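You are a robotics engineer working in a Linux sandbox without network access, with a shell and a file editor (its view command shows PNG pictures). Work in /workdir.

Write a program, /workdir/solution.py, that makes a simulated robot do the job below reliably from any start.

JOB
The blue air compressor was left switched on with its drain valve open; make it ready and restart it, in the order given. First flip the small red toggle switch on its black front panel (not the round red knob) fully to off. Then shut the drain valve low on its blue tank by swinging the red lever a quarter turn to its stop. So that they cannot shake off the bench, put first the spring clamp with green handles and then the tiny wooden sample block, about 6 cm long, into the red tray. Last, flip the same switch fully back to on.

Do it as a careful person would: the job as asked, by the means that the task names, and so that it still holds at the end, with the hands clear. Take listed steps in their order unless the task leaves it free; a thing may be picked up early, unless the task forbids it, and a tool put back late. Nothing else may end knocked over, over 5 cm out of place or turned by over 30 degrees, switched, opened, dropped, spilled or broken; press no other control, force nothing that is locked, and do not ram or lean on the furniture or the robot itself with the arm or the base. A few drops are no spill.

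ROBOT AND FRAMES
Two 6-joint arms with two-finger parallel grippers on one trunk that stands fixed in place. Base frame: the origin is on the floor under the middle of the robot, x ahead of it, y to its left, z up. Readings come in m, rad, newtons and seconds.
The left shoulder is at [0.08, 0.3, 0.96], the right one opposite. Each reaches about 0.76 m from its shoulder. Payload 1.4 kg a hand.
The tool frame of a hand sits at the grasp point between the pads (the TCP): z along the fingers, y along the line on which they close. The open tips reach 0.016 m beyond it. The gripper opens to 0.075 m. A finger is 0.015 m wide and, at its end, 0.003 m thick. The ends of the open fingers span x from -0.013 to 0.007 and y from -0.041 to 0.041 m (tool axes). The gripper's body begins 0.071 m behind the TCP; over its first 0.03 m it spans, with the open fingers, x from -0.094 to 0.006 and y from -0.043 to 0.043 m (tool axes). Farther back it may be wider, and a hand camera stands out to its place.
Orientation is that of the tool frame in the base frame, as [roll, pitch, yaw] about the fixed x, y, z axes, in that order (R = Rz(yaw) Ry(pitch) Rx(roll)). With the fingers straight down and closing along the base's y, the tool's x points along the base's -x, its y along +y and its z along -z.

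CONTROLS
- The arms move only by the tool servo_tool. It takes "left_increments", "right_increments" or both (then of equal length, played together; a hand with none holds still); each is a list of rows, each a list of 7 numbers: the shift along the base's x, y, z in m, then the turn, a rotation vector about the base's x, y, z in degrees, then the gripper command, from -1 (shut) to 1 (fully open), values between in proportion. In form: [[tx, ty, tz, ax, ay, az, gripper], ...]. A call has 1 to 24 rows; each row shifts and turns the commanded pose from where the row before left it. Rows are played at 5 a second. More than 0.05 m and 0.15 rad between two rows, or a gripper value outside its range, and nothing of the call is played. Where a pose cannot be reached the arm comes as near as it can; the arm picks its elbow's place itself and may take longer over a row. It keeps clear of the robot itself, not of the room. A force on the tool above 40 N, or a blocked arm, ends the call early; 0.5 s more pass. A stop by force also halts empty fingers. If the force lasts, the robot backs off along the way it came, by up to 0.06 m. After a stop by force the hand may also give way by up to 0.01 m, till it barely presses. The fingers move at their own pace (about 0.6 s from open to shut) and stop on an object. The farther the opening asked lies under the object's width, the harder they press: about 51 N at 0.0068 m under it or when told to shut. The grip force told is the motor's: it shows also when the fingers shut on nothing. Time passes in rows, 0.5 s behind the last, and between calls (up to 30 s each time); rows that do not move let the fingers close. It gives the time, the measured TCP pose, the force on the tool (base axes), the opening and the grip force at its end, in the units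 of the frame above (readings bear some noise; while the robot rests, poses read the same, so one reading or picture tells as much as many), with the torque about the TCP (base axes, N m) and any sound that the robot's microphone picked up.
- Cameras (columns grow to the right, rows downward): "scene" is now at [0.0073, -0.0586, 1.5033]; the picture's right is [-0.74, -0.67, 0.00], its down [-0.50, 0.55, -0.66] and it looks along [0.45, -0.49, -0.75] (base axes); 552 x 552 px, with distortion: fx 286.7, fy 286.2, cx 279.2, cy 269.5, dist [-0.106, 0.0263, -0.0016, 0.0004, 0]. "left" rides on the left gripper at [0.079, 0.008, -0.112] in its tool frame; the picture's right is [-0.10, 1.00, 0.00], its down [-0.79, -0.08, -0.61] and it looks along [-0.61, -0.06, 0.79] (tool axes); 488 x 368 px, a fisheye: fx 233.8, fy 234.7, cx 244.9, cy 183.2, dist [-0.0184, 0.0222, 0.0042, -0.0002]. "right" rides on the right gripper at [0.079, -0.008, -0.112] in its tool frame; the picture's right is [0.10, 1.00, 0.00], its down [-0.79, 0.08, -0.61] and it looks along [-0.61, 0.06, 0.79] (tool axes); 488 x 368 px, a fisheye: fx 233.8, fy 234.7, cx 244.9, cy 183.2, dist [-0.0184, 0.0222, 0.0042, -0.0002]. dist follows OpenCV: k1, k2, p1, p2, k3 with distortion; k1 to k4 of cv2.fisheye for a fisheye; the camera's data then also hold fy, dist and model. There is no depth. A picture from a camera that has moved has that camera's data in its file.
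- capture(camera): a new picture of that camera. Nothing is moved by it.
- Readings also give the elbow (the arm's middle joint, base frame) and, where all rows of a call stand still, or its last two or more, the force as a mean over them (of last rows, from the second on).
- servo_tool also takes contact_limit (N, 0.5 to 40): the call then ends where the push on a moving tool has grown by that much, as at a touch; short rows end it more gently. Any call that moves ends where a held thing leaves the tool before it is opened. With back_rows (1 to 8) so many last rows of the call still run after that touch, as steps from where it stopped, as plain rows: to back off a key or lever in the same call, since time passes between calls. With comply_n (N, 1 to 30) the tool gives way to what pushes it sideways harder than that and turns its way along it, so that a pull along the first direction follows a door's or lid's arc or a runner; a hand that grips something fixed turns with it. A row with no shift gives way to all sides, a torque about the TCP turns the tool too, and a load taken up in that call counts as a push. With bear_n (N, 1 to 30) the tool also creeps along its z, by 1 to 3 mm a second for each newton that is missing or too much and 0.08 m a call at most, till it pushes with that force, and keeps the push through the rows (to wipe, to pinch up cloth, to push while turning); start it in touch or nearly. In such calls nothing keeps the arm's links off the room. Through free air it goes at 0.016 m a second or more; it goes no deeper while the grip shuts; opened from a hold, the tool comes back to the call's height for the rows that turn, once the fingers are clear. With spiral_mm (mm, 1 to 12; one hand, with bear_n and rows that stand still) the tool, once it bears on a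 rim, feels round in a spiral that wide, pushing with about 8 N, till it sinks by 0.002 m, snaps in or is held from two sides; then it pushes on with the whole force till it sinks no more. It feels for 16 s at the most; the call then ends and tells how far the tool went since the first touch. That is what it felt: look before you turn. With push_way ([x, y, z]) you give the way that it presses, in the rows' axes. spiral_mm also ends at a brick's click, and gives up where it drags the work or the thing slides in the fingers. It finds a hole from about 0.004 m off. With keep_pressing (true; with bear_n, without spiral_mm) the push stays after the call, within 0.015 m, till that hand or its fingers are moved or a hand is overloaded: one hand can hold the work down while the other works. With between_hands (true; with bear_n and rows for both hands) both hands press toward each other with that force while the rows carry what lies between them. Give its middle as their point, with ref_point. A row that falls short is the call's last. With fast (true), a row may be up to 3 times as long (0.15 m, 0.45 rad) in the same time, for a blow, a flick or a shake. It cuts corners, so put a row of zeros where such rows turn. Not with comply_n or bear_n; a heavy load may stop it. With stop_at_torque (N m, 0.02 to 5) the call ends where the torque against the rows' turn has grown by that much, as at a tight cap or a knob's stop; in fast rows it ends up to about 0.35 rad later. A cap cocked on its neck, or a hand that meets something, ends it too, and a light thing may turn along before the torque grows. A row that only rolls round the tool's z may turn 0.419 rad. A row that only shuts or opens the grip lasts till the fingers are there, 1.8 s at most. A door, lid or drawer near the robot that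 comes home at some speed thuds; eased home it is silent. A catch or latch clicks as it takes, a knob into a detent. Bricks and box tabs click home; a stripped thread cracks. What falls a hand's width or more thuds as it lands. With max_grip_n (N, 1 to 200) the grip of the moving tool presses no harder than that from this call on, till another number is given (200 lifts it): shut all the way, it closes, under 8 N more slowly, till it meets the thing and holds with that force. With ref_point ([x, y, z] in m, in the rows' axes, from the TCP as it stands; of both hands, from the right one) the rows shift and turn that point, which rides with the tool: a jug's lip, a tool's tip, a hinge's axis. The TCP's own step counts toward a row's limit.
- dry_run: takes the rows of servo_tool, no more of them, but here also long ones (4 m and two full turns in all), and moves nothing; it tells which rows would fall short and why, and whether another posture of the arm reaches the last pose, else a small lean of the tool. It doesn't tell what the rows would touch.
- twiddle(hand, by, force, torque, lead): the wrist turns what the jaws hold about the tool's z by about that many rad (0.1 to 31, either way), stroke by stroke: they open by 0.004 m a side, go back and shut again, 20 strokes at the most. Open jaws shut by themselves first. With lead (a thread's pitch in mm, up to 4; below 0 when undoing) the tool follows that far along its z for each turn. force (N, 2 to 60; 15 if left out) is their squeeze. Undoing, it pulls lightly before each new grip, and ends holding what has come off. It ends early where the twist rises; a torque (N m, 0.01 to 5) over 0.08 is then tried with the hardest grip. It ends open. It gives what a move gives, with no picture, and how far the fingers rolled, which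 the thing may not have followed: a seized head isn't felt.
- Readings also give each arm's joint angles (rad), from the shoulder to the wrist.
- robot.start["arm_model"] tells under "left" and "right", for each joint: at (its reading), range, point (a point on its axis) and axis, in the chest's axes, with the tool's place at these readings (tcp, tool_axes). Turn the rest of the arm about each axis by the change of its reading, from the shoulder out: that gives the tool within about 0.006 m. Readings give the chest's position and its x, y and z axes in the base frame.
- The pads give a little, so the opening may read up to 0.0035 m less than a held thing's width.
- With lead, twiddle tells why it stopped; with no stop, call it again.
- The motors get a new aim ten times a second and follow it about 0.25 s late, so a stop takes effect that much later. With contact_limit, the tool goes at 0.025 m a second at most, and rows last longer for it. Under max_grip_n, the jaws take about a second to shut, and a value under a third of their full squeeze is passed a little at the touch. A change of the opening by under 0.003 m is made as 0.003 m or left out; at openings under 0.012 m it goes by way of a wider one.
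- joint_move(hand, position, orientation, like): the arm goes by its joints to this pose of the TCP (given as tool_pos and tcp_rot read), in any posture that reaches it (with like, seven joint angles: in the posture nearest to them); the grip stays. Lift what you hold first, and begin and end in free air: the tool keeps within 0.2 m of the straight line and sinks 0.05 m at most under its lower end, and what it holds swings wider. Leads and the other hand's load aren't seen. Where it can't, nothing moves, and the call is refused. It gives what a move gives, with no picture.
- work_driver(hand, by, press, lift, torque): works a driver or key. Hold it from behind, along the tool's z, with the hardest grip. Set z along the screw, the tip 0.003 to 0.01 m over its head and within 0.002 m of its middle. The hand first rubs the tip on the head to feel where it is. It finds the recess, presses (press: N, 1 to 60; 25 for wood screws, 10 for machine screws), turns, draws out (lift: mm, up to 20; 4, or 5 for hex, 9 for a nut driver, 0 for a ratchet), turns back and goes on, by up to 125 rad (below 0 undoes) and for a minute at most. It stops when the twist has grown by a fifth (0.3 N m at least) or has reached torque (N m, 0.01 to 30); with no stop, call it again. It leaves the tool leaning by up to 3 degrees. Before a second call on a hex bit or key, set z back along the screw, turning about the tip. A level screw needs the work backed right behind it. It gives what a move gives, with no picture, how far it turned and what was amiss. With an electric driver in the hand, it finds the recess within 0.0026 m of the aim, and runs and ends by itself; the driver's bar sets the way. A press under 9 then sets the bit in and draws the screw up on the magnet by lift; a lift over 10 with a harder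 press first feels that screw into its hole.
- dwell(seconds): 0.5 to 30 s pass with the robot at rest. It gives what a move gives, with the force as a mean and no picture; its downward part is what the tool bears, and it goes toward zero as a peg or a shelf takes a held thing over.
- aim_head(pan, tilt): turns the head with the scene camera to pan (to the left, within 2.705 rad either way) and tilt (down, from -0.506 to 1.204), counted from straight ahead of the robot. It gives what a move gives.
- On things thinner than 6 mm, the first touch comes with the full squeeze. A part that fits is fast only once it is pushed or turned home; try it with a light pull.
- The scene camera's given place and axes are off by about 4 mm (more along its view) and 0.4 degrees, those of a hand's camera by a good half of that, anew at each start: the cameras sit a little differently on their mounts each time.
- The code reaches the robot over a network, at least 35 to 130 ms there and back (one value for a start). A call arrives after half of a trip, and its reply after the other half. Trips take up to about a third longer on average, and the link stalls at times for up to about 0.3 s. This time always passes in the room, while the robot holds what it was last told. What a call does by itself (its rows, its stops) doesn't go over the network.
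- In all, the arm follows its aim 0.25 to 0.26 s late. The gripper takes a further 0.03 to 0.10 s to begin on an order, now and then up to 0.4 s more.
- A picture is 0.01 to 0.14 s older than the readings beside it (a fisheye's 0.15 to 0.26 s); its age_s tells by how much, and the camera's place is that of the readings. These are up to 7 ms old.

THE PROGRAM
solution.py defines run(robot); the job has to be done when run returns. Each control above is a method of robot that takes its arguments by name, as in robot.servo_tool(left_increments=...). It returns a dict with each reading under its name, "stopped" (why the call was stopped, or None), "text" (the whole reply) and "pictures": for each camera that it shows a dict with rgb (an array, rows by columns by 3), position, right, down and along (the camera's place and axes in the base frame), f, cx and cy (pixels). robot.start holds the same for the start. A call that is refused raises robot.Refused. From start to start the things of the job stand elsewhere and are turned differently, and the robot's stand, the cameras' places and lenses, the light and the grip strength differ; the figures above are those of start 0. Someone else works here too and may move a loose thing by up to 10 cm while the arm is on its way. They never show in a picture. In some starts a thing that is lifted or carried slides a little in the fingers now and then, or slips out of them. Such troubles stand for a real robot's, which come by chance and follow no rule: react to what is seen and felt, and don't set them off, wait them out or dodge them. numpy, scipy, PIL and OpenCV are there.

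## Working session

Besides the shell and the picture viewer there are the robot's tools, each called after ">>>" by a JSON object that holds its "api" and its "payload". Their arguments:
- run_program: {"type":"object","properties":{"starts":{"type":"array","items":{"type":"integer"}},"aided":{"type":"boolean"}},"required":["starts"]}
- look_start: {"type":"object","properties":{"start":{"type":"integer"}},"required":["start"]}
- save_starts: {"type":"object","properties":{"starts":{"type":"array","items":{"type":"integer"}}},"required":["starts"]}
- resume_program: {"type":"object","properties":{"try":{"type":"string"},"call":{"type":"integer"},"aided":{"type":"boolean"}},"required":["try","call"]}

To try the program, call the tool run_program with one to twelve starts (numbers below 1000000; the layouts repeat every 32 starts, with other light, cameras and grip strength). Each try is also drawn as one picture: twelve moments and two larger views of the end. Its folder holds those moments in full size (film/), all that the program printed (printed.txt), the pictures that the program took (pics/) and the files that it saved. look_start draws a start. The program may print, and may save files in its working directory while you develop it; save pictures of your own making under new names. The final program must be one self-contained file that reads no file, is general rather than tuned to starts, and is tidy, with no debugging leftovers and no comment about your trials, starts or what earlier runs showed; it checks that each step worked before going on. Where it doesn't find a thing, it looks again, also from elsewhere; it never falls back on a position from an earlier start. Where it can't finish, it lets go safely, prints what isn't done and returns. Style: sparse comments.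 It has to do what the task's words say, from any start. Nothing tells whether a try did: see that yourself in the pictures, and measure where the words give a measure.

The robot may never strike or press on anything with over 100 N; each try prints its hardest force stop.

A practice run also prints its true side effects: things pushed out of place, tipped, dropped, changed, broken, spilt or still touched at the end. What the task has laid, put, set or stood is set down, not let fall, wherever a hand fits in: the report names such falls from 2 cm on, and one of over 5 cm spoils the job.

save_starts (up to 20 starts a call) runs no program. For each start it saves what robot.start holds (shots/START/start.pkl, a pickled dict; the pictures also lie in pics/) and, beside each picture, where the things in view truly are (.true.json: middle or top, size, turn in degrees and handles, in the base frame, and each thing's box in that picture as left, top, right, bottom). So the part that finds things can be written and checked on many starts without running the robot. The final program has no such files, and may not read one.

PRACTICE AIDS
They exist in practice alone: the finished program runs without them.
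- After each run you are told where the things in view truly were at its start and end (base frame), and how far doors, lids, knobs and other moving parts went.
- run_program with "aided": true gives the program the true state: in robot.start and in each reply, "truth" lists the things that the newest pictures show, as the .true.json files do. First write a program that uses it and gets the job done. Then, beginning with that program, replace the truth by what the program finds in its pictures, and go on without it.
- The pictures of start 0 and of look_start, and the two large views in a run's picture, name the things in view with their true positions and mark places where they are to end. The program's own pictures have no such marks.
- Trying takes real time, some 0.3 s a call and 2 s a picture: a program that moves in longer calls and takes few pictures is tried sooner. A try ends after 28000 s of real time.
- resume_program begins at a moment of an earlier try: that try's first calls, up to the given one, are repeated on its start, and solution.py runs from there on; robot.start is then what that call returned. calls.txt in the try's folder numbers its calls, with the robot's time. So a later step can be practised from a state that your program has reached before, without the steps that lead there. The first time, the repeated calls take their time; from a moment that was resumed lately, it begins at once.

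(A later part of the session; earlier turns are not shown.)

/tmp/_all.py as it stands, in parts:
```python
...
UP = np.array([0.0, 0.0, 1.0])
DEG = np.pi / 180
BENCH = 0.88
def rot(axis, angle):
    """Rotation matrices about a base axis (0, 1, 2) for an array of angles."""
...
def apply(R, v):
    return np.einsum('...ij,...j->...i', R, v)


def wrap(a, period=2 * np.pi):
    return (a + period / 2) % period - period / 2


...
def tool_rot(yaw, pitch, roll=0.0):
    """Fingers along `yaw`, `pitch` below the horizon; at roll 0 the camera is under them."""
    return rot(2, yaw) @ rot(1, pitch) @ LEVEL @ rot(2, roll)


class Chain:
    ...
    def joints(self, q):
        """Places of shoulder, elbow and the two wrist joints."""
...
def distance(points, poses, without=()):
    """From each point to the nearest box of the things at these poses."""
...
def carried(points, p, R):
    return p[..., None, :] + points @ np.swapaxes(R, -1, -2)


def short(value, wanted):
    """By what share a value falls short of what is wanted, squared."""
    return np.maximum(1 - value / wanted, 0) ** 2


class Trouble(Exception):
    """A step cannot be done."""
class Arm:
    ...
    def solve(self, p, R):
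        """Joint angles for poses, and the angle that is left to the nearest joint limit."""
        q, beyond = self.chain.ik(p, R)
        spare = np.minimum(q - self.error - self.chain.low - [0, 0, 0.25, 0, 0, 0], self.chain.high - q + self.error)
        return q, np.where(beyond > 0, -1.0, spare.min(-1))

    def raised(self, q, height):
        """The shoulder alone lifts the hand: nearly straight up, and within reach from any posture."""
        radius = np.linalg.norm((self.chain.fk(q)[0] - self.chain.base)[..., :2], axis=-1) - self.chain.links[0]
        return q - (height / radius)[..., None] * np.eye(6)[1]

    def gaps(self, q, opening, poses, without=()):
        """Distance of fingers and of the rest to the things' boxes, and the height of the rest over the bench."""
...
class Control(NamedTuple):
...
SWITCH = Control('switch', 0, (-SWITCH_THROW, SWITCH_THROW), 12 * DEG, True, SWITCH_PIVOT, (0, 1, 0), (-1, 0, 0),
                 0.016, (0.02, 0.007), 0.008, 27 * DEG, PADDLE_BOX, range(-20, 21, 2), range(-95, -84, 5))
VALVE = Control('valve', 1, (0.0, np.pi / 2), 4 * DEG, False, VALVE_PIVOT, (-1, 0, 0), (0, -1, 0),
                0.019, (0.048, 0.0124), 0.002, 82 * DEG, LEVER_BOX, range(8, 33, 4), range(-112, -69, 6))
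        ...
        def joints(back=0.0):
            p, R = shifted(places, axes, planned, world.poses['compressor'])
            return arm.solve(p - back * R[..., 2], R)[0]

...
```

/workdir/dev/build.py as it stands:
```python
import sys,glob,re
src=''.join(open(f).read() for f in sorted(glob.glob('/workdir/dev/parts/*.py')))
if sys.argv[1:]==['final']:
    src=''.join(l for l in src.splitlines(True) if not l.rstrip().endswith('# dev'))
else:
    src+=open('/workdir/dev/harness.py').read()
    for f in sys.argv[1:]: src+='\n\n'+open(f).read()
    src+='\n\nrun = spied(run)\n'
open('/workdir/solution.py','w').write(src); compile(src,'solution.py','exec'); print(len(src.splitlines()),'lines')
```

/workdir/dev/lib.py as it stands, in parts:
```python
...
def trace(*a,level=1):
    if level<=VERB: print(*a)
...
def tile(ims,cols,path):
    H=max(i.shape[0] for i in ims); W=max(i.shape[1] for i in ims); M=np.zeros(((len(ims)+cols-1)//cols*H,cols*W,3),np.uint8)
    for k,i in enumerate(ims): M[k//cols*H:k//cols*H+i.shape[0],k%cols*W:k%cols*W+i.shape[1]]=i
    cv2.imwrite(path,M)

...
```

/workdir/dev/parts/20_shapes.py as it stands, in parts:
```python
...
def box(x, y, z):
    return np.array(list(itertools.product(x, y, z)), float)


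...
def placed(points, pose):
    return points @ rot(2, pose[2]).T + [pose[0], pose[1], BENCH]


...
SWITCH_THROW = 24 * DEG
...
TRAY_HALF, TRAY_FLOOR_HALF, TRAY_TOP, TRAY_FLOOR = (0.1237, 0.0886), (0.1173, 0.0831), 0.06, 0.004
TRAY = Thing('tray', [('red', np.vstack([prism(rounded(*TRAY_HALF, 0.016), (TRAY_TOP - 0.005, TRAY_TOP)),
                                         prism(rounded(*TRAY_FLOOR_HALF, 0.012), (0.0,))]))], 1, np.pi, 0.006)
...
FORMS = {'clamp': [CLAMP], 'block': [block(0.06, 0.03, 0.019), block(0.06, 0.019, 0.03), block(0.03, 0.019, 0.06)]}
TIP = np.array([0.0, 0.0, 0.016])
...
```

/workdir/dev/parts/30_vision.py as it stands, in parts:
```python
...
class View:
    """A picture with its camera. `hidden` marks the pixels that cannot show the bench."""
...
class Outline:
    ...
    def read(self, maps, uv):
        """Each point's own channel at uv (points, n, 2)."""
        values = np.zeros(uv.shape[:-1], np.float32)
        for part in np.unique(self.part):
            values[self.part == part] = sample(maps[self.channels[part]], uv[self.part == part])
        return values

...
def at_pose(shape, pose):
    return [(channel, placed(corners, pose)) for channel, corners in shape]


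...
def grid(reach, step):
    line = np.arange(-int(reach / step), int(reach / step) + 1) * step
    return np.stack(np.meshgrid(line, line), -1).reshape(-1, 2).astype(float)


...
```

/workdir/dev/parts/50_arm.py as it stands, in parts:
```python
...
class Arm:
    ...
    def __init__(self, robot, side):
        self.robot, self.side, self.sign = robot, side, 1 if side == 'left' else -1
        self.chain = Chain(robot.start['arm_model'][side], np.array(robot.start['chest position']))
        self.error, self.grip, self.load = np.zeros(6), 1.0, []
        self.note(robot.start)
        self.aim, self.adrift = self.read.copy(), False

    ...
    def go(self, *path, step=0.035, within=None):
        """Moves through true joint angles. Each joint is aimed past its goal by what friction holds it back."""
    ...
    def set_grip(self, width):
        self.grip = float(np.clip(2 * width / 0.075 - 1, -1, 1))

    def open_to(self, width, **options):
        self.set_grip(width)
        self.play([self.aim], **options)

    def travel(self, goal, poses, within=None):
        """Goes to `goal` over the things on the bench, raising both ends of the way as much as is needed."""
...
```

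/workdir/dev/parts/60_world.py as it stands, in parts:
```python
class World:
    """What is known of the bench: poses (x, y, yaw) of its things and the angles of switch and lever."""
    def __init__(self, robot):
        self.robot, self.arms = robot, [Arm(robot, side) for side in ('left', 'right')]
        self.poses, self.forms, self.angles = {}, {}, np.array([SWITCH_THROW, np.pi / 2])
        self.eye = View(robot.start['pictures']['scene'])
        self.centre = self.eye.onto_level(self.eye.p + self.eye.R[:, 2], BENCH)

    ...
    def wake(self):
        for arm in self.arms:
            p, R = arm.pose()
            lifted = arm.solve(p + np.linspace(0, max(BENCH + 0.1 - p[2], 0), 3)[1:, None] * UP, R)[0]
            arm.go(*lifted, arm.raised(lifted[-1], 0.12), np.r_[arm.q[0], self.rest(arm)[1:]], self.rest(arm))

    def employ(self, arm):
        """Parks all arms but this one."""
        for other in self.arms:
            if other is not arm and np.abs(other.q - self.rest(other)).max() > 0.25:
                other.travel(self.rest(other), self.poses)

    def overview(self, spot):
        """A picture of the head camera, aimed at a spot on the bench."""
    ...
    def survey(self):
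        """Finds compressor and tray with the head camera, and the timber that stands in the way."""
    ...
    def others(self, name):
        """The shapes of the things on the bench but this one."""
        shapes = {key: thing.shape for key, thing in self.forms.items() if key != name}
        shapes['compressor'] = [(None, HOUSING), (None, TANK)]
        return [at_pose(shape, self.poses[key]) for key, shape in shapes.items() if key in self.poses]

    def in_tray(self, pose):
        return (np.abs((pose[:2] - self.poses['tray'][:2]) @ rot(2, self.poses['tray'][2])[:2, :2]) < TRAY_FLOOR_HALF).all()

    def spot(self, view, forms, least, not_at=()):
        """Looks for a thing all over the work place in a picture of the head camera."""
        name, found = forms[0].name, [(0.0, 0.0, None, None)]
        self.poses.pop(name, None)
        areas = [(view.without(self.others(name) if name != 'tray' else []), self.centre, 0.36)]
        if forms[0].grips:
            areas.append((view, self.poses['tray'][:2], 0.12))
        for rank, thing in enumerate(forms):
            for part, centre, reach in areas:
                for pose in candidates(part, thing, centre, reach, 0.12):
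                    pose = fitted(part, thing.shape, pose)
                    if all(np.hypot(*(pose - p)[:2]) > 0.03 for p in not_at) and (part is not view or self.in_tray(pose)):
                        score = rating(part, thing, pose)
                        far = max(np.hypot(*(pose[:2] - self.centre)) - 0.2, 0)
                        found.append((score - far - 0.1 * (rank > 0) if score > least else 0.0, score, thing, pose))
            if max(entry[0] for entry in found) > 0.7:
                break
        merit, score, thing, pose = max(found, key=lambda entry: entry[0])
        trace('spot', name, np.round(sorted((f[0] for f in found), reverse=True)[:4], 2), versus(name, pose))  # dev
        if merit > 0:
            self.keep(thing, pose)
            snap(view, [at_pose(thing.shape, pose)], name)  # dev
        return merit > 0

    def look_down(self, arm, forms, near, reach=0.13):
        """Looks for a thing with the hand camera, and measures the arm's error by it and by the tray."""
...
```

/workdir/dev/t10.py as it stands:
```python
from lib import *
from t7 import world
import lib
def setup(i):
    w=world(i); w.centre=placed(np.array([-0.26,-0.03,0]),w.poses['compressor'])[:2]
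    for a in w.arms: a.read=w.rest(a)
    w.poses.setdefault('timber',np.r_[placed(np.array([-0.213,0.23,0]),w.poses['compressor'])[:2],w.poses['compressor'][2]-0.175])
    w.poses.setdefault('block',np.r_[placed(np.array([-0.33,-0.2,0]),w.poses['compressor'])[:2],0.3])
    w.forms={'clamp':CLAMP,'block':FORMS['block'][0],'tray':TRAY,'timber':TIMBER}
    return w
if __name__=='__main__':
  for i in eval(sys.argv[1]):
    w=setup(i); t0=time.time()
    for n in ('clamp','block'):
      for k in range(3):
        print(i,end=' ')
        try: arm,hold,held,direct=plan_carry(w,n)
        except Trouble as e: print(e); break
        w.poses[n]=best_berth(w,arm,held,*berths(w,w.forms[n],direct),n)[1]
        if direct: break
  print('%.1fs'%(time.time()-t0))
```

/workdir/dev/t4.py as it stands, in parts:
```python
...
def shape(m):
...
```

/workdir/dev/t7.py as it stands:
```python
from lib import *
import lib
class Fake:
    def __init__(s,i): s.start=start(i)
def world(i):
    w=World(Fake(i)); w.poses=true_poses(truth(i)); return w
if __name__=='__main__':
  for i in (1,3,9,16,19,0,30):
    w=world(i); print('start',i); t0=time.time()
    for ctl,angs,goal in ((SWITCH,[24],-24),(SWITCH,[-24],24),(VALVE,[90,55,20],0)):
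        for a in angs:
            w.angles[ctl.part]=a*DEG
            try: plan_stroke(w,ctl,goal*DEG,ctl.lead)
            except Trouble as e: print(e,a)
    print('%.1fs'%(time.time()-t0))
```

```bash
cd /workdir && cat > dev/parts/80_carry.py <<'E'


# Carrying: arm, hold and resting place are chosen together by what they cost in clearance and reach.

HOVER, RELEASE = 0.1, 0.014


class Hold(NamedTuple):
    """A hand's pose in the frame of the thing that it takes."""
    p: np.ndarray
    R: np.ndarray
    opening: float

    def at(self, pose, floor=0.0):
        turn = rot(2, pose[..., 2])
        return apply(turn, self.p) + pose * [1, 1, 0] + (BENCH + floor) * UP, turn @ self.R


class Way(NamedTuple):
    """A way to hold a thing, the fingers leaning about the line on which they close."""
    arm: Arm
    thing: Thing
    place: float
    heading: float
    width: float
    lean: float

    def hold(self, margin=RELEASE, tilt=0.0):
        opening, top = min(self.width + margin, 0.074), self.thing.shape[0][1][:, 2].max()
        R = rot(2, self.heading) @ rot(1, self.lean) @ rot(0, tilt) @ np.diag([-1.0, 1.0, -1.0])
        p = [self.place, 0, 0] - R @ [-0.002, 0, 0.008]
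        p[2] = max(top - 0.03, 0.003) - (box((-0.01, 0.007), (-opening / 2, opening / 2), TIP[2:]) @ R[2]).min()
        return Hold(p, R, opening)

    def strain(self, world, hold, poses, floor=0.0):
        """How awkward it is to come down on the thing at these poses."""
        q, spare = self.arm.solve(*hold.at(poses, floor))
        cost, fine = np.full(len(q), np.inf), spare > 0.04
        if fine.any():
            column = self.arm.raised(q[fine, None], np.array([0, 0.025, 0.06, HOVER]))
            fingers, rest, height = np.min(self.arm.gaps(column, hold.opening, world.poses, [self.thing.name]), -1)
            cost[fine] = np.where((fingers > 0.001) & (rest > 0.005) & (height > 0.012), 0, np.inf)
            cost[fine] += 3 * short(fingers, 0.015) + 3 * short(rest, 0.028) + short(height, 0.04) + short(spare[fine], 0.25)
        return cost

    def pick(self, world):
        """The cost and the hold for taking the thing where it lies."""
        pose, options = world.poses[self.thing.name], []
        for margin, tilt in itertools.product((0.028, 0.016), (0.0, -10 * DEG, 10 * DEG)):
            hold = self.hold(margin, tilt)
            away = np.abs(self.arm.raised(self.arm.solve(*hold.at(pose))[0], HOVER) - self.arm.q).max()
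            cost = 2 * abs(tilt) + self.lean ** 2 + 2 * short(hold.opening - self.width, 0.028) + 0.25 * min(away, 0.8)
            options.append((cost + self.strain(world, hold, pose[None], world.floor(pose))[0], hold))
        return min(options, key=lambda option: option[0])

    def landings(self, world, poses, costs):
        """The most promising of these resting places and a sample of the others, with their full costs."""
        spare = self.arm.solve(*self.hold().at(poses))[1]
        order = np.argsort(costs + short(spare, 0.25))
        order = order[(spare[order] > 0.04) & np.isfinite(costs[order])]
        order = np.r_[order[:30], order[30::len(order) // 90 + 1]]
        return poses[order], costs[order] + self.strain(world, self.hold(), poses[order])


def ways(world, thing):
    return [Way(arm, thing, place, heading + flip, width, lean * DEG) for arm, (place, heading, width), flip, lean
            in itertools.product(world.arms, thing.grips, (0, np.pi), range(-48, 49, 8))]


def footprints(world, thing, places, step):
    """Poses of a thing at these places, how far each is from other things, and which of its points are in the tray."""
    tray = world.poses['tray']
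    poses = np.array([(*place, tray[2] + yaw) for place in places for yaw in np.arange(0, 2 * np.pi, step)])
    corners = np.unique(np.vstack([np.vstack([c, (c + c.mean(0)) / 2]) for _, c in thing.shape]) * [1, 1, 0], axis=0)
    points = carried(corners + (BENCH + 0.01) * UP, poses * [1, 1, 0], rot(2, poses[:, 2]))
    return poses, distance(points, world.poses, [thing.name]).min(1), world.in_tray(points)


def tray_places(world, thing):
    tray = world.poses['tray']
    poses, gap, within = footprints(world, thing, grid(0.1, 0.011) @ rot(2, tray[2])[:2, :2].T + tray[:2], 15 * DEG)
    keep = within.all(1) & (gap > 0.003)
    poses, costs = poses[keep], 4 * short(gap[keep], 0.022)
    if thing.name == 'clamp' and 'block' in world.poses and not world.in_tray(world.poses['block']):
        following = world.forms['block']
        free = tray_places(world, following)
        wishes = [(way.landings(world, *free), min(way.pick(world)[0], 2.5)) for way in ways(world, following)]
        wanted, worth = np.vstack([at for (at, _), _ in wishes]), np.concatenate([c + first for (_, c), first in wishes])
        best = np.argsort(worth)[:500]
        points = carried(following.shape[0][1] * [1, 1, 0.5] + BENCH * UP, wanted[best] * [1, 1, 0], rot(2, wanted[best, 2]))
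        costs += [np.min(worth[best] + 4 * short(distance(points, {'clamp': pose}).min(1), 0.022), initial=6)
                  for pose in poses]
    return poses, costs


def plan_carry(world, name, may_relay):
    """The way and the hold for a thing, and a place on the bench if it first has to be put nearer."""
    thing = world.forms[name]
    free, options = tray_places(world, thing), ways(world, thing)
    picks = [way.pick(world) for way in options]
    taking = np.array([cost for cost, _ in picks])
    laying = np.array([way.landings(world, *free)[1].min(initial=np.inf) for way in options])
    k = (taking + laying).argmin()
    best = taking[k] + laying[k], k, None
    if may_relay and best[0] > laying.min() + 3:
        poses, gap, within = footprints(world, thing, world.centre + grid(0.1, 0.033), 30 * DEG)
        keep = (gap > 0.025) & ~within.any(1)
        poses = poses[keep]
        onward = np.min([options[j].strain(world, options[j].hold(0.028), poses) + options[j].lean ** 2 + laying[j]
                         for j in laying.argsort()[:5]], 0) + short(gap[keep], 0.05) + 2
        for k in taking.argsort()[:8]:
            places, costs = options[k].landings(world, poses, onward)
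            if taking[k] + costs.min(initial=np.inf) < best[0]:
                best = taking[k] + costs.min(), k, places[costs.argmin()]
    cost, k, relay = best
    if cost == np.inf:
        raise Trouble('the %s is out of reach' % name)
    trace('carry', name, options[k].arm.side, 'cost %.2f pick %.2f lay %.2f (best %.2f) lean %.0f width %.3f open %.3f' % (cost, taking[k], laying[k], laying.min(), options[k].lean / DEG, options[k].width, picks[k][1].opening), 'RELAY' * (relay is not None))  # dev
    return options[k], picks[k][1], relay
E
python - <<'E'
s=open('/workdir/dev/parts/60_world.py').read()
a=s.index("    def in_tray"); b=s.index("    def spot")
s=s[:a]+'''    def in_tray(self, places):
        x, y, yaw = self.poses['tray']
        return (np.abs((places[..., :2] - [x, y]) @ rot(2, yaw)[:2, :2]) < TRAY_FLOOR_HALF).all(-1)

    def floor(self, pose):
        return TRAY_FLOOR * self.in_tray(pose)

'''+s[b:]
open('/workdir/dev/parts/60_world.py','w').write(s)
s=open('/workdir/dev/t10.py').read()
a=s.index("if __name__")
s=s[:a]+'''if __name__=='__main__':
  import lib; lib.VERB=0; ims=[]
  for i in eval(sys.argv[1]):
    w=setup(i); t0=time.time(); out=''
    im=np.full((250,250,3),255,np.uint8); c=w.centre
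    def px(P): return (np.stack([125-(P[:,1]-c[1]+0.05)*400,125-(P[:,0]-c[0])*400],-1)).astype(np.int32)
    def dr(sh,pose,col):
        for _,C in at_pose(sh,pose): cv2.polylines(im,[cv2.convexHull(px(C))],True,col)
    for n in w.forms: dr(w.forms[n].shape,w.poses[n],(0,0,255) if n=='tray' else (150,150,150))
    for n in ('clamp','block'):
      for k in range(3):
        try: way,hold,relay=plan_carry(w,n,k<1)
        except Trouble as e: out+=str(e); break
        out+=' | %s %s pick %.1f lean %.0f'%(n,way.arm.side[0],way.pick(w)[0],way.lean/DEG)
        if relay is None:
            ps,cs=way.landings(w,*tray_places(w,way.thing)); w.poses[n]=p=ps[cs.argmin()]
            g=footprints(w,way.thing,[p[:2]],15*DEG); j=np.abs(wrap(g[0][:,2]-p[2])).argmin()
            q=way.arm.solve(*way.hold().at(p))[0]; gp=np.min(way.arm.gaps(way.arm.raised(q[None],np.array([0,.025,.06,.1])),way.hold().opening,w.poses,[n]),-1)
            out+=' gap %.0f f %.0f r %.0f'%(g[1][j]*1000,gp[0]*1000,gp[1]*1000)
        else: w.poses[n]=relay; out+=' RELAY'
        dr(way.thing.shape,w.poses[n],(0,150,0) if relay is None else (255,0,0))
        if relay is None: break
    print(i,out,'%.1fs'%(time.time()-t0)); cv2.putText(im,str(i),(3,14),0,0.5,(0,0,0)); ims.append(im)
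  tile(ims,8,'/tmp/m.png')
'''
open('/workdir/dev/t10.py','w').write(s)
E
cd dev && python t10.py "range(32)"
```

```text
0  | clamp r pick 0.2 lean 0 gap 16 f 14 r 33 | block r pick 0.9 lean -24 gap 22 f 12 r 22 5.8s
1  | clamp l pick 0.4 lean -24 gap 12 f 10 r 23 | block r pick 0.3 lean -16 gap 6 f 9 r 22 6.1s
2  | clamp r pick 1.0 lean -40 gap 27 f 25 r 22 | block r pick 1.4 lean -32 gap 16 f 15 r 9 5.3s
3  | clamp r pick 0.9 lean -32 gap 16 f 13 r 21 | block r pick 0.9 lean -24 gap 16 f 16 r 26 5.3s
4  | clamp l pick 0.5 lean -32 gap 12 f 7 r 17 | block r pick 0.4 lean -16 gap 16 f 3 r 27 6.1s
5  | clamp l pick 0.5 lean -32 gap 6 f 14 r 20 | block l pick 1.1 lean -40 gap 33 f 24 r 25 5.1s
6  | clamp l pick 0.5 lean -32 gap 16 f 13 r 14 | block r pick 1.9 lean -32 gap 16 f 15 r 15 7.7s
7  | clamp l pick 0.4 lean -24 gap 6 f 14 r 27 | block l pick 0.5 lean -32 gap 33 f 23 r 28 4.4s
8  | clamp l pick 0.2 lean -8 RELAY | clamp r pick 0.3 lean -16 gap 22 f 17 r 31 | block r pick 0.9 lean -24 gap 18 f 12 r 22 7.6s
9  | clamp r pick 0.4 lean -24 gap 16 f 13 r 26 | block r pick 0.9 lean -24 gap 22 f 12 r 22 5.6s
10  | clamp r pick 0.2 lean -8 gap 18 f 25 r 39 | block r pick 0.7 lean -40 RELAY | block r pick 0.7 lean 8 gap 16 f 12 r 28 7.1s
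11  | clamp l pick 0.7 lean -40 gap 6 f 44 r 21 | block l pick 0.5 lean -32 gap 22 f 14 r 25 6.3s
12  | clamp l pick 0.4 lean -24 gap 16 f 13 r 26 | block l pick 0.5 lean -32 gap 24 f 6 r 17 4.6s
13  | clamp r pick 0.8 lean -24 gap 16 f 13 r 26 | block r pick 1.5 lean -32 gap 16 f 11 r 36 5.3s
14  | clamp r pick 1.3 lean -40 gap 6 f 43 r 21 | block r pick 0.3 lean -16 gap 26 f 15 r 28 6.3s
15  | clamp r pick 0.7 lean -40 gap 27 f 25 r 22 | block r pick 0.9 lean -24 gap 16 f 12 r 22 6.0s
16  | clamp r pick 0.3 lean -16 gap 16 f 13 r 30 | block r pick 0.8 lean -16 gap 22 f 14 r 28 5.9s
17  | clamp l pick 0.3 lean -16 gap 22 f 17 r 31 | block l pick 0.7 lean -24 gap 16 f 9 r 23 5.4s
18  | clamp r pick 0.9 lean -32 gap 16 f 13 r 14 | block r pick 0.8 lean -8 gap 22 f 21 r 34 8.8s
19  | clamp r pick 1.0 lean -32 gap 16 f 13 r 14 | block r pick 0.8 lean -16 gap 22 f 14 r 28 7.7s
20  | clamp r pick 0.4 lean -24 gap 6 f 25 r 28 | block l pick 0.5 lean -32 gap 29 f 20 r 31 7.0s
21  | clamp l pick 0.7 lean -40 gap 16 f 13 r 16 | block r pick 0.8 lean 8 gap 12 f 12 r 30 6.7s
22  | clamp l pick 0.2 lean 0 RELAY | clamp r pick 0.4 lean -24 gap 6 f 28 r 29 | block r pick 0.3 lean -16 gap 25 f 19 r 29 9.8s
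23  | clamp r pick 0.8 lean -24 gap 16 f 13 r 26 | block r pick 0.9 lean -24 gap 22 f 12 r 22 6.4s
24  | clamp r pick 0.4 lean -24 gap 11 f 31 r 21 | block r pick 1.8 lean -32 gap 13 f 15 r 30 6.1s
25  | clamp l pick 1.2 lean -48 gap 6 f 25 r 18 | block r pick 0.3 lean -16 gap 40 f 20 r 31 6.9s
26  | clamp l pick 0.7 lean -40 gap 6 f 44 r 21 | block l pick 0.6 lean -24 gap 22 f 11 r 25 5.9s
27  | clamp r pick 1.2 lean -48 gap 6 f 14 r 15 | block r pick 0.4 lean -24 gap 29 f 31 r 32 6.3s
28  | clamp l pick 1.2 lean -48 gap 6 f 14 r 15 | block r pick 0.3 lean -16 gap 26 f 16 r 33 7.2s
29  | clamp l pick 0.9 lean -32 gap 6 f 14 r 20 | block r pick 0.4 lean -24 gap 29 f 20 r 27 7.0s
30  | clamp l pick 0.4 lean -24 RELAY | clamp r pick 0.3 lean 16 gap 28 f 14 r 21 | block r pick 0.7 lean -24 gap 19 f 8 r 23 9.2s
31  | clamp l pick 0.5 lean -32 RELAY | clamp r pick 0.4 lean -24 gap 16 f 13 r 27 | block r pick 1.6 lean -24 gap 16 f 16 r 26 8.3s
```

View /tmp/m.png

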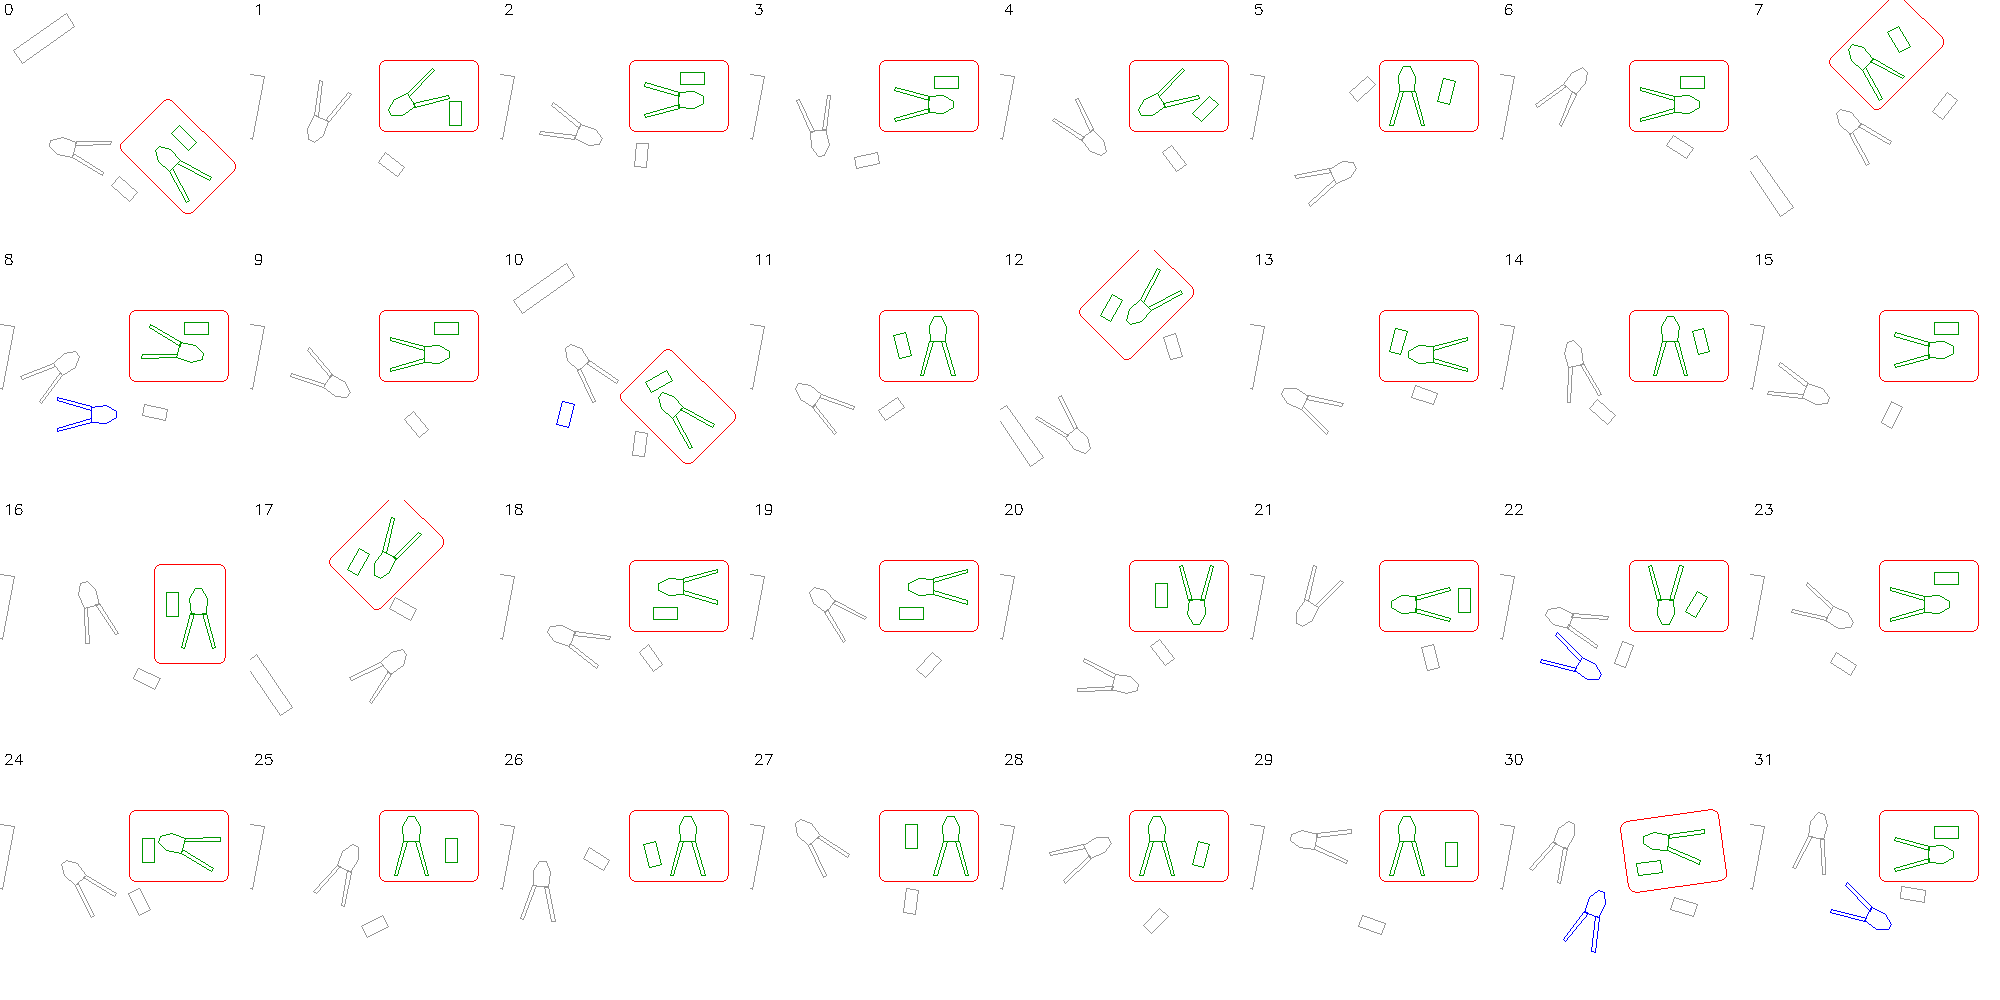

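```bash
cd /workdir && python - <<'E'
s=open('dev/parts/80_carry.py').read()
s=s.replace("world.centre + grid(0.1, 0.033)","world.centre + grid(0.08, 0.026)")
s=s.replace('''"""The way and the hold for a thing, and a place''','''"""The way to hold a thing, and a place''')
s=s.replace('''    picks = [way.pick(world) for way in options]
    taking = np.array([cost for cost, _ in picks])
''','''    taking = np.array([way.pick(world)[0] for way in options])
''')
s=s.replace(" open %.3f' % (cost"," ' % (cost").replace(", picks[k][1].opening)",")").replace("return options[k], picks[k][1], relay","return options[k], relay")
s=s.replace('''    def pick(self, world):''','''    def joints(self, world, hold, pose, height=0.0):
        return self.arm.raised(self.arm.solve(*hold.at(pose, world.floor(pose)))[0], height)

    def holding(self):
        return abs(self.arm.width + 0.002 - self.width) < 0.008

    def pick(self, world):''')
s=s.replace("np.abs(self.arm.raised(self.arm.solve(*hold.at(pose))[0], HOVER) - self.arm.q).max()","np.abs(self.joints(world, hold, pose, HOVER) - self.arm.q).max()")
s+='''

def differs(a, b):
    return np.hypot(*(a - b)[:2]) > 0.015 or abs(wrap(a[2] - b[2])) > 0.15


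def take(world, way):
    """Comes down on a thing, looking at it from two heights, and lifts it. False if it has to be planned anew."""
    arm, name = way.arm, way.thing.name
    world.employ(arm)
    limit, height = way.pick(world)[0] + 1.5, HOVER
    for _ in range(6):
        (cost, hold), before = way.pick(world), world.poses[name]
        if cost > limit or world.forms[name] is not way.thing:
            return False
        arm.set_grip(hold.opening)
        arm.travel(way.joints(world, hold, before, height), world.poses, within=0.004)
        if not world.look_down(arm, FORMS[name], before):
            world.refuted.append(world.poses.pop(name))
            return False
        if height < HOVER and not differs(before, world.poses[name]):
            break
        height = HOVER if differs(before, world.poses[name]) else 0.04
    else:
        return False
    pose = world.poses.pop(name)
    arm.go(way.joints(world, hold, pose, 0.025), within=0.002)
    arm.go(way.joints(world, hold, pose), step=0.012, within=0.002)
    arm.open_to(0.0, max_grip_n=200)
    trace('gripped', name, arm.width, np.round((arm.pose()[0] - hold.at(pose)[0]) * 1000), arm.force)  # dev
    if not way.holding():
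        arm.open_to(hold.opening)
        arm.go(arm.raised(arm.q, HOVER))
        return False
    arm.load, arm.origin = [(corners - way.hold().p) @ way.hold().R for _, corners in way.thing.shape], arm.q
    arm.go(arm.raised(arm.q, 0.03), arm.raised(arm.q, HOVER), step=0.02)
    trace('lifted', name, arm.width)  # dev
    return way.holding()


def lay(world, way, relay):
    """Sets the held thing down in the tray or at the relay place, and looks where it has come to lie."""
    arm, hold, pose = way.arm, way.hold(), relay
    for attempt in range(4):
        if relay is None:
            poses, costs = way.landings(world, *tray_places(world, way.thing))
            if costs.min(initial=np.inf) == np.inf:
                raise Trouble('no room for the %s in the tray' % way.thing.name)
            if attempt:
                costs += 10 * np.linalg.norm((poses - pose)[:, :2], axis=1) + np.abs(wrap(poses[:, 2] - pose[2]))
            before, pose = pose, poses[costs.argmin()]
            trace('berth', np.round(pose - world.poses['tray'], 3), '%.2f' % costs.min())  # dev
        arm.travel(way.joints(world, hold, pose, HOVER), world.poses, within=0.004)
        if relay is not None or attempt and not differs(before, pose):
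            break
        if not way.holding() or not world.look_down(arm, [TRAY], world.poses['tray']):
            raise Trouble('the %s or the tray is gone' % way.thing.name)
    arm.go(way.joints(world, hold, pose, 0.06), within=0.003)
    arm.go(way.joints(world, hold, pose, 0.025), step=0.02, within=0.002)
    arm.go(way.joints(world, hold, pose, -0.002), step=0.012, within=0.003)
    trace('down', arm.width, np.round((arm.pose()[0] - hold.at(pose, world.floor(pose))[0]) * 1000), arm.force)  # dev
    if arm.pose()[0][2] > hold.at(pose, world.floor(pose))[0][2] + 0.012:
        arm.go(way.joints(world, hold, pose, HOVER))
        raise Trouble('the %s did not get down' % way.thing.name)
    arm.open_to(hold.opening)
    arm.load = []
    arm.go(arm.raised(arm.q, 0.03), arm.raised(arm.q, HOVER), step=0.02)
    world.look_down(arm, FORMS[way.thing.name], pose)


def let_go(world):
    """Whatever still hangs in a hand is set down where it was taken."""
    for arm in world.arms:
        if arm.load and arm.width > 0.008:
            arm.travel(arm.raised(arm.origin, HOVER), world.poses)
            arm.go(arm.raised(arm.origin, 0.025), arm.origin, step=0.015, within=0.003)
            arm.open_to(min(arm.width + RELEASE, 0.075))
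            arm.go(arm.raised(arm.q, HOVER))
        arm.load = []


def locate(world, name):
    """Finds a thing with the head camera, else with the hand cameras from all over the work place."""
    world.employ(None)
    for turn in (0.0, 0.35, -0.35):
        view = world.overview(rot(2, turn)[:2, :2] @ world.centre)
        world.spot(view, [TRAY], 0.5)
        if world.spot(view, FORMS[name], 0.55, world.refuted):
            return
    for place in [world.poses['tray'][:2], *sorted(world.centre + grid(0.14, 0.13), key=lambda p: np.hypot(*p))]:
        arm = min(world.arms, key=lambda arm: np.hypot(*(place - arm.chain.base[:2])))
        dx, dy = place - arm.chain.base[:2]
        R = tool_rot(np.arctan2(dy, dx), np.arange(80, 25, -5) * DEG)
        q, spare = arm.solve(np.r_[place, BENCH] - 0.19 * R[..., 2], R)
        q = q[(spare > 0.05) & (np.min(arm.gaps(q, 0.075, world.poses), 0) > 0.03)]
        if len(q):
            world.employ(arm)
            arm.set_grip(0.075)
            arm.travel(q[0], world.poses)
            if world.look_down(arm, FORMS[name], np.r_[place, 0.0]):
                return
    world.refuted.clear()
    raise Trouble('the %s was not found' % name)


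def put_in_tray(world, name):
    world.poses.pop(name, None)
    relays = 0
    for _ in range(12):
        if name not in world.poses:
            locate(world, name)
        if world.in_tray(placed(np.vstack([c for _, c in world.forms[name].shape]), world.poses[name]), 0.01).all():
            return
        way, relay = plan_carry(world, name, relays < 2)
        try:
            if take(world, way):
                lay(world, way, relay)
                relays += relay is not None
        except Trouble as trouble:
            print('Trying again:', trouble)
        let_go(world)
    raise Trouble('the %s did not get into the tray' % name)
'''
open('dev/parts/80_carry.py','w').write(s)

s=open('dev/parts/60_world.py').read()
s=s.replace('''    def in_tray(self, places):
        x, y, yaw = self.poses['tray']
        return (np.abs((places[..., :2] - [x, y]) @ rot(2, yaw)[:2, :2]) < TRAY_FLOOR_HALF).all(-1)''','''    def in_tray(self, places, slack=0.0):
        x, y, yaw = self.poses['tray']
        return (np.abs((places[..., :2] - [x, y]) @ rot(2, yaw)[:2, :2]) - slack < TRAY_FLOOR_HALF).all(-1)''')
s=s.replace("        self.eye = View(","        self.refuted = []  # places where the head camera saw a thing and the hand camera did not\n        self.eye = View(")
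s=s.replace("        self.poses.pop(name, None)\n        areas","        areas")
s=s.replace("if key != name}\n        shapes['compressor']","if key != name}\n        shapes['compressor']")
open('dev/parts/60_world.py','w').write(s)
s=open('dev/parts/50_arm.py').read()
s=s.replace("        self.error, self.grip, self.load = np.zeros(6), 1.0, []\n","        self.error, self.grip = np.zeros(6), 1.0\n        self.load, self.origin = [], None  # the parts of a held thing in the tool frame, and where it was taken\n")
open('dev/parts/50_arm.py','w').write(s)
E
cat > dev/parts/90_run.py <<'E'


def run(robot):
    world = World(robot)
    steps = [('switch off', set_control, SWITCH, -SWITCH_THROW), ('drain valve shut', set_control, VALVE, 0.0),
             ('clamp into the tray', put_in_tray, 'clamp'), ('block into the tray', put_in_tray, 'block'),
             ('switch on', set_control, SWITCH, SWITCH_THROW)]
    world.wake()
    for _ in range(4):
        try:
            let_go(world)
            world.survey()
            while steps:
                label, action, *arguments = steps[0]
                action(world, *arguments)
                print('Done:', label)
                steps.pop(0)
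            break
        except (Trouble, robot.Refused) as trouble:
            print('Trouble:', trouble)
    try:
        let_go(world)
        world.employ(None)
    except (Trouble, robot.Refused) as trouble:
        print('Trouble:', trouble)
    if steps:
        print('Not done:', ', '.join(step[0] for step in steps))
E
python dev/build.py
```

```text
1344 lines
```

>>> {"api": "run_program", "payload": {"starts": [9], "aided": true}}

```text
start 9: the program ran to its end; ended at 2704 s after 1573 calls; force stops 1, the hardest at 40 N; side effects: none; picture: runs/011_start9/film.png
truly, at the start (base frame, m): compressor switch middle [0.731, -0.07, 1.064], turned to 24.0 degrees (shut -24.0, open 24.0); tank drain valve middle [0.737, -0.04, 0.951], turned to 90.0 degrees (shut 0.0, open 90.0); spring clamp middle [0.495, 0.056, 0.89], turned -124.0 degrees; reject tray middle [0.558, -0.195, 0.91], turned 90.0 degrees; oak sample middle [0.361, -0.164, 0.889], turned -140.0 degrees; vise screw middle [0.251, 0.518, 0.888], turned to 3547.5 degrees (shut 0.0, open 7200.0); newel block middle [0.53, 0.25, 0.924], turned -10.0 degrees; brad nailer middle [0.537, -0.445, 0.906], turned 90.0 degrees; nailer magazine middle [0.56, -0.351, 0.904], slid to 0.0 (shut 0.0, open 0.11); vise jaw middle [0.32, 0.55, 0.955], slid to 0.0493 (shut 0.0, open 0.1); spring clamp handle middle [0.458, 0.071, 0.89], turned to -0.0 degrees (shut 0.0, open 38.0); pulls drawer middle [0.564, -0.273, 0.761], slid to 0.0 (shut 0.0, open 0.328); hinges drawer middle [0.564, 0.343, 0.761], slid to 0.0 (shut 0.0, open 0.328)
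truly, at the end (base frame, m): compressor switch middle [0.731, -0.07, 1.052], turned to -24.0 degrees (shut -24.0, open 24.0); tank drain valve middle [0.738, -0.059, 0.931], turned to -0.0 degrees (shut 0.0, open 90.0); spring clamp middle [0.572, 0.042, 0.89], turned -134.0 degrees; reject tray middle [0.558, -0.195, 0.91], turned 90.0 degrees; oak sample middle [0.361, -0.164, 0.889], turned -140.0 degrees; vise jaw middle [0.32, 0.55, 0.955], slid to 0.0493 (shut 0.0, open 0.1); nailer trigger middle [0.494, -0.465, 0.906], slid to -0.0 (shut 0.0, open 0.006); brad nailer middle [0.537, -0.445, 0.906], turned 90.0 degrees; vise screw middle [0.251, 0.518, 0.888], turned to 3547.5 degrees (shut 0.0, open 7200.0); nailer safety nose middle [0.44, -0.342, 0.906], slid to -0.0 (shut 0.0, open 0.006); newel block middle [0.53, 0.25, 0.924], turned -10.0 degrees; nailer magazine middle [0.56, -0.351, 0.904], slid to 0.0 (shut 0.0, open 0.11); niche back middle [0.43, -0.8, 0.886], turned -93.0 degrees; nailer magazine catch middle [0.625, -0.336, 0.906], turned to -0.0 degrees (shut 0.0, open 14.0)
truly, parts that move: compressor switch turns from -24 (shut) to 24 (open) degrees: 24 at the start, -24 to 24 on the way, -24 at the end; tank drain valve turns from 0 (shut) to 90 (open) degrees: 90 at the start, -0 to 90 on the way, -0 at the end; vise screw turns from 0 (shut) to 7200 (open) degrees: 3547.5 at the start, 3547.5 to 3547.5 on the way, 3547.5 at the end; nailer magazine slides from 0 (shut) to 110 (open) mm: 0 at the start, 0 to 0 on the way, 0 at the end; vise jaw slides from 0 (shut) to 100 (open) mm: 49.3 at the start, 49.3 to 49.3 on the way, 49.3 at the end; spring clamp handle turns from 0 (shut) to 38 (open) degrees: -0 at the start, -0 to -0 on the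 way, -0 at the end; pulls drawer slides from 0 (shut) to 328 (open) mm: 0 at the start, 0 to 0 on the way, 0 at the end; hinges drawer slides from 0 (shut) to 328 (open) mm: 0 at the start, 0 to 0 on the way, 0 at the end
Done: switch off
Done: drain valve shut
Trying again: the clamp or the tray is gone
Trying again: the clamp or the tray is gone
Trying again: the clamp or the tray is gone
Trying again: the clamp or the tray is gone
Trying again: the clamp or the tray is gone
Trying again: the clamp or the tray is gone
Trying again: the clamp or the tray is gone
Trying again: the clamp or the tray is gone
Trying again: the clamp or the tray is gone
Trying again: the clamp or the tray is gone
Trying again: the clamp or the tray is gone
Trying again: the clamp or the tray is gone
Trouble: the clamp did not get into the tray
Trying again: the clamp or the tray is gone
Trying again: the clamp or the tray is gone
Trying again: the clamp or the tray is gone
Trying again: the clamp or the tray is gone
Trying again: the clamp or the tray is gone
Trying again: the clamp or the tray is gone
Trying again: the clamp or the tray is gone
Trying again: the clamp or the tray is gone
Trying again: the clamp or the tray is gone
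Trying again: the clamp or the tray is gone
Trying again: the clamp or the tray is gone
Trying again: the clamp or the tray is gone
Trouble: the clamp did not get into the tray
Trying again: the clamp or the tray is gone
Trying again: the clamp or the tray is gone
Trying again: the clamp or the tray is gone
Trying again: the clamp or the tray is gone
Trying again: the clamp or the tray is gone
Trying again: the clamp or the tray is gone
Trying again: the clamp or the tray is gone
Trying again: the clamp or the tray is gone
Trying again: the clamp or the tray is gone
Trying again: the clamp or the tray is gone
Trying again: the clamp or the tray is gone
Trying again: the clamp or the tray is gone
Trouble: the clamp did not get into the tray
Trying again: the clamp or the tray is gone
Trying again: the clamp or the tray is gone
Trying again: the clamp or the tray is gone
Trying again: the clamp or the tray is gone
Trying again: the clamp or the tray is gone
Trying again: the clamp or the tray is gone
Trying again: the clamp or the tray is gone
Trying again: the clamp or the tray is gone
Trying again: the clamp or the tray is gone
Trying again: the clamp or the tray is gone
Trying again: the clamp or the tray is gone
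Trying again: the clamp or the tray is gone
Trouble: the clamp did not get into the tray
Not done: clamp into the tray, block into the tray, switch on
```

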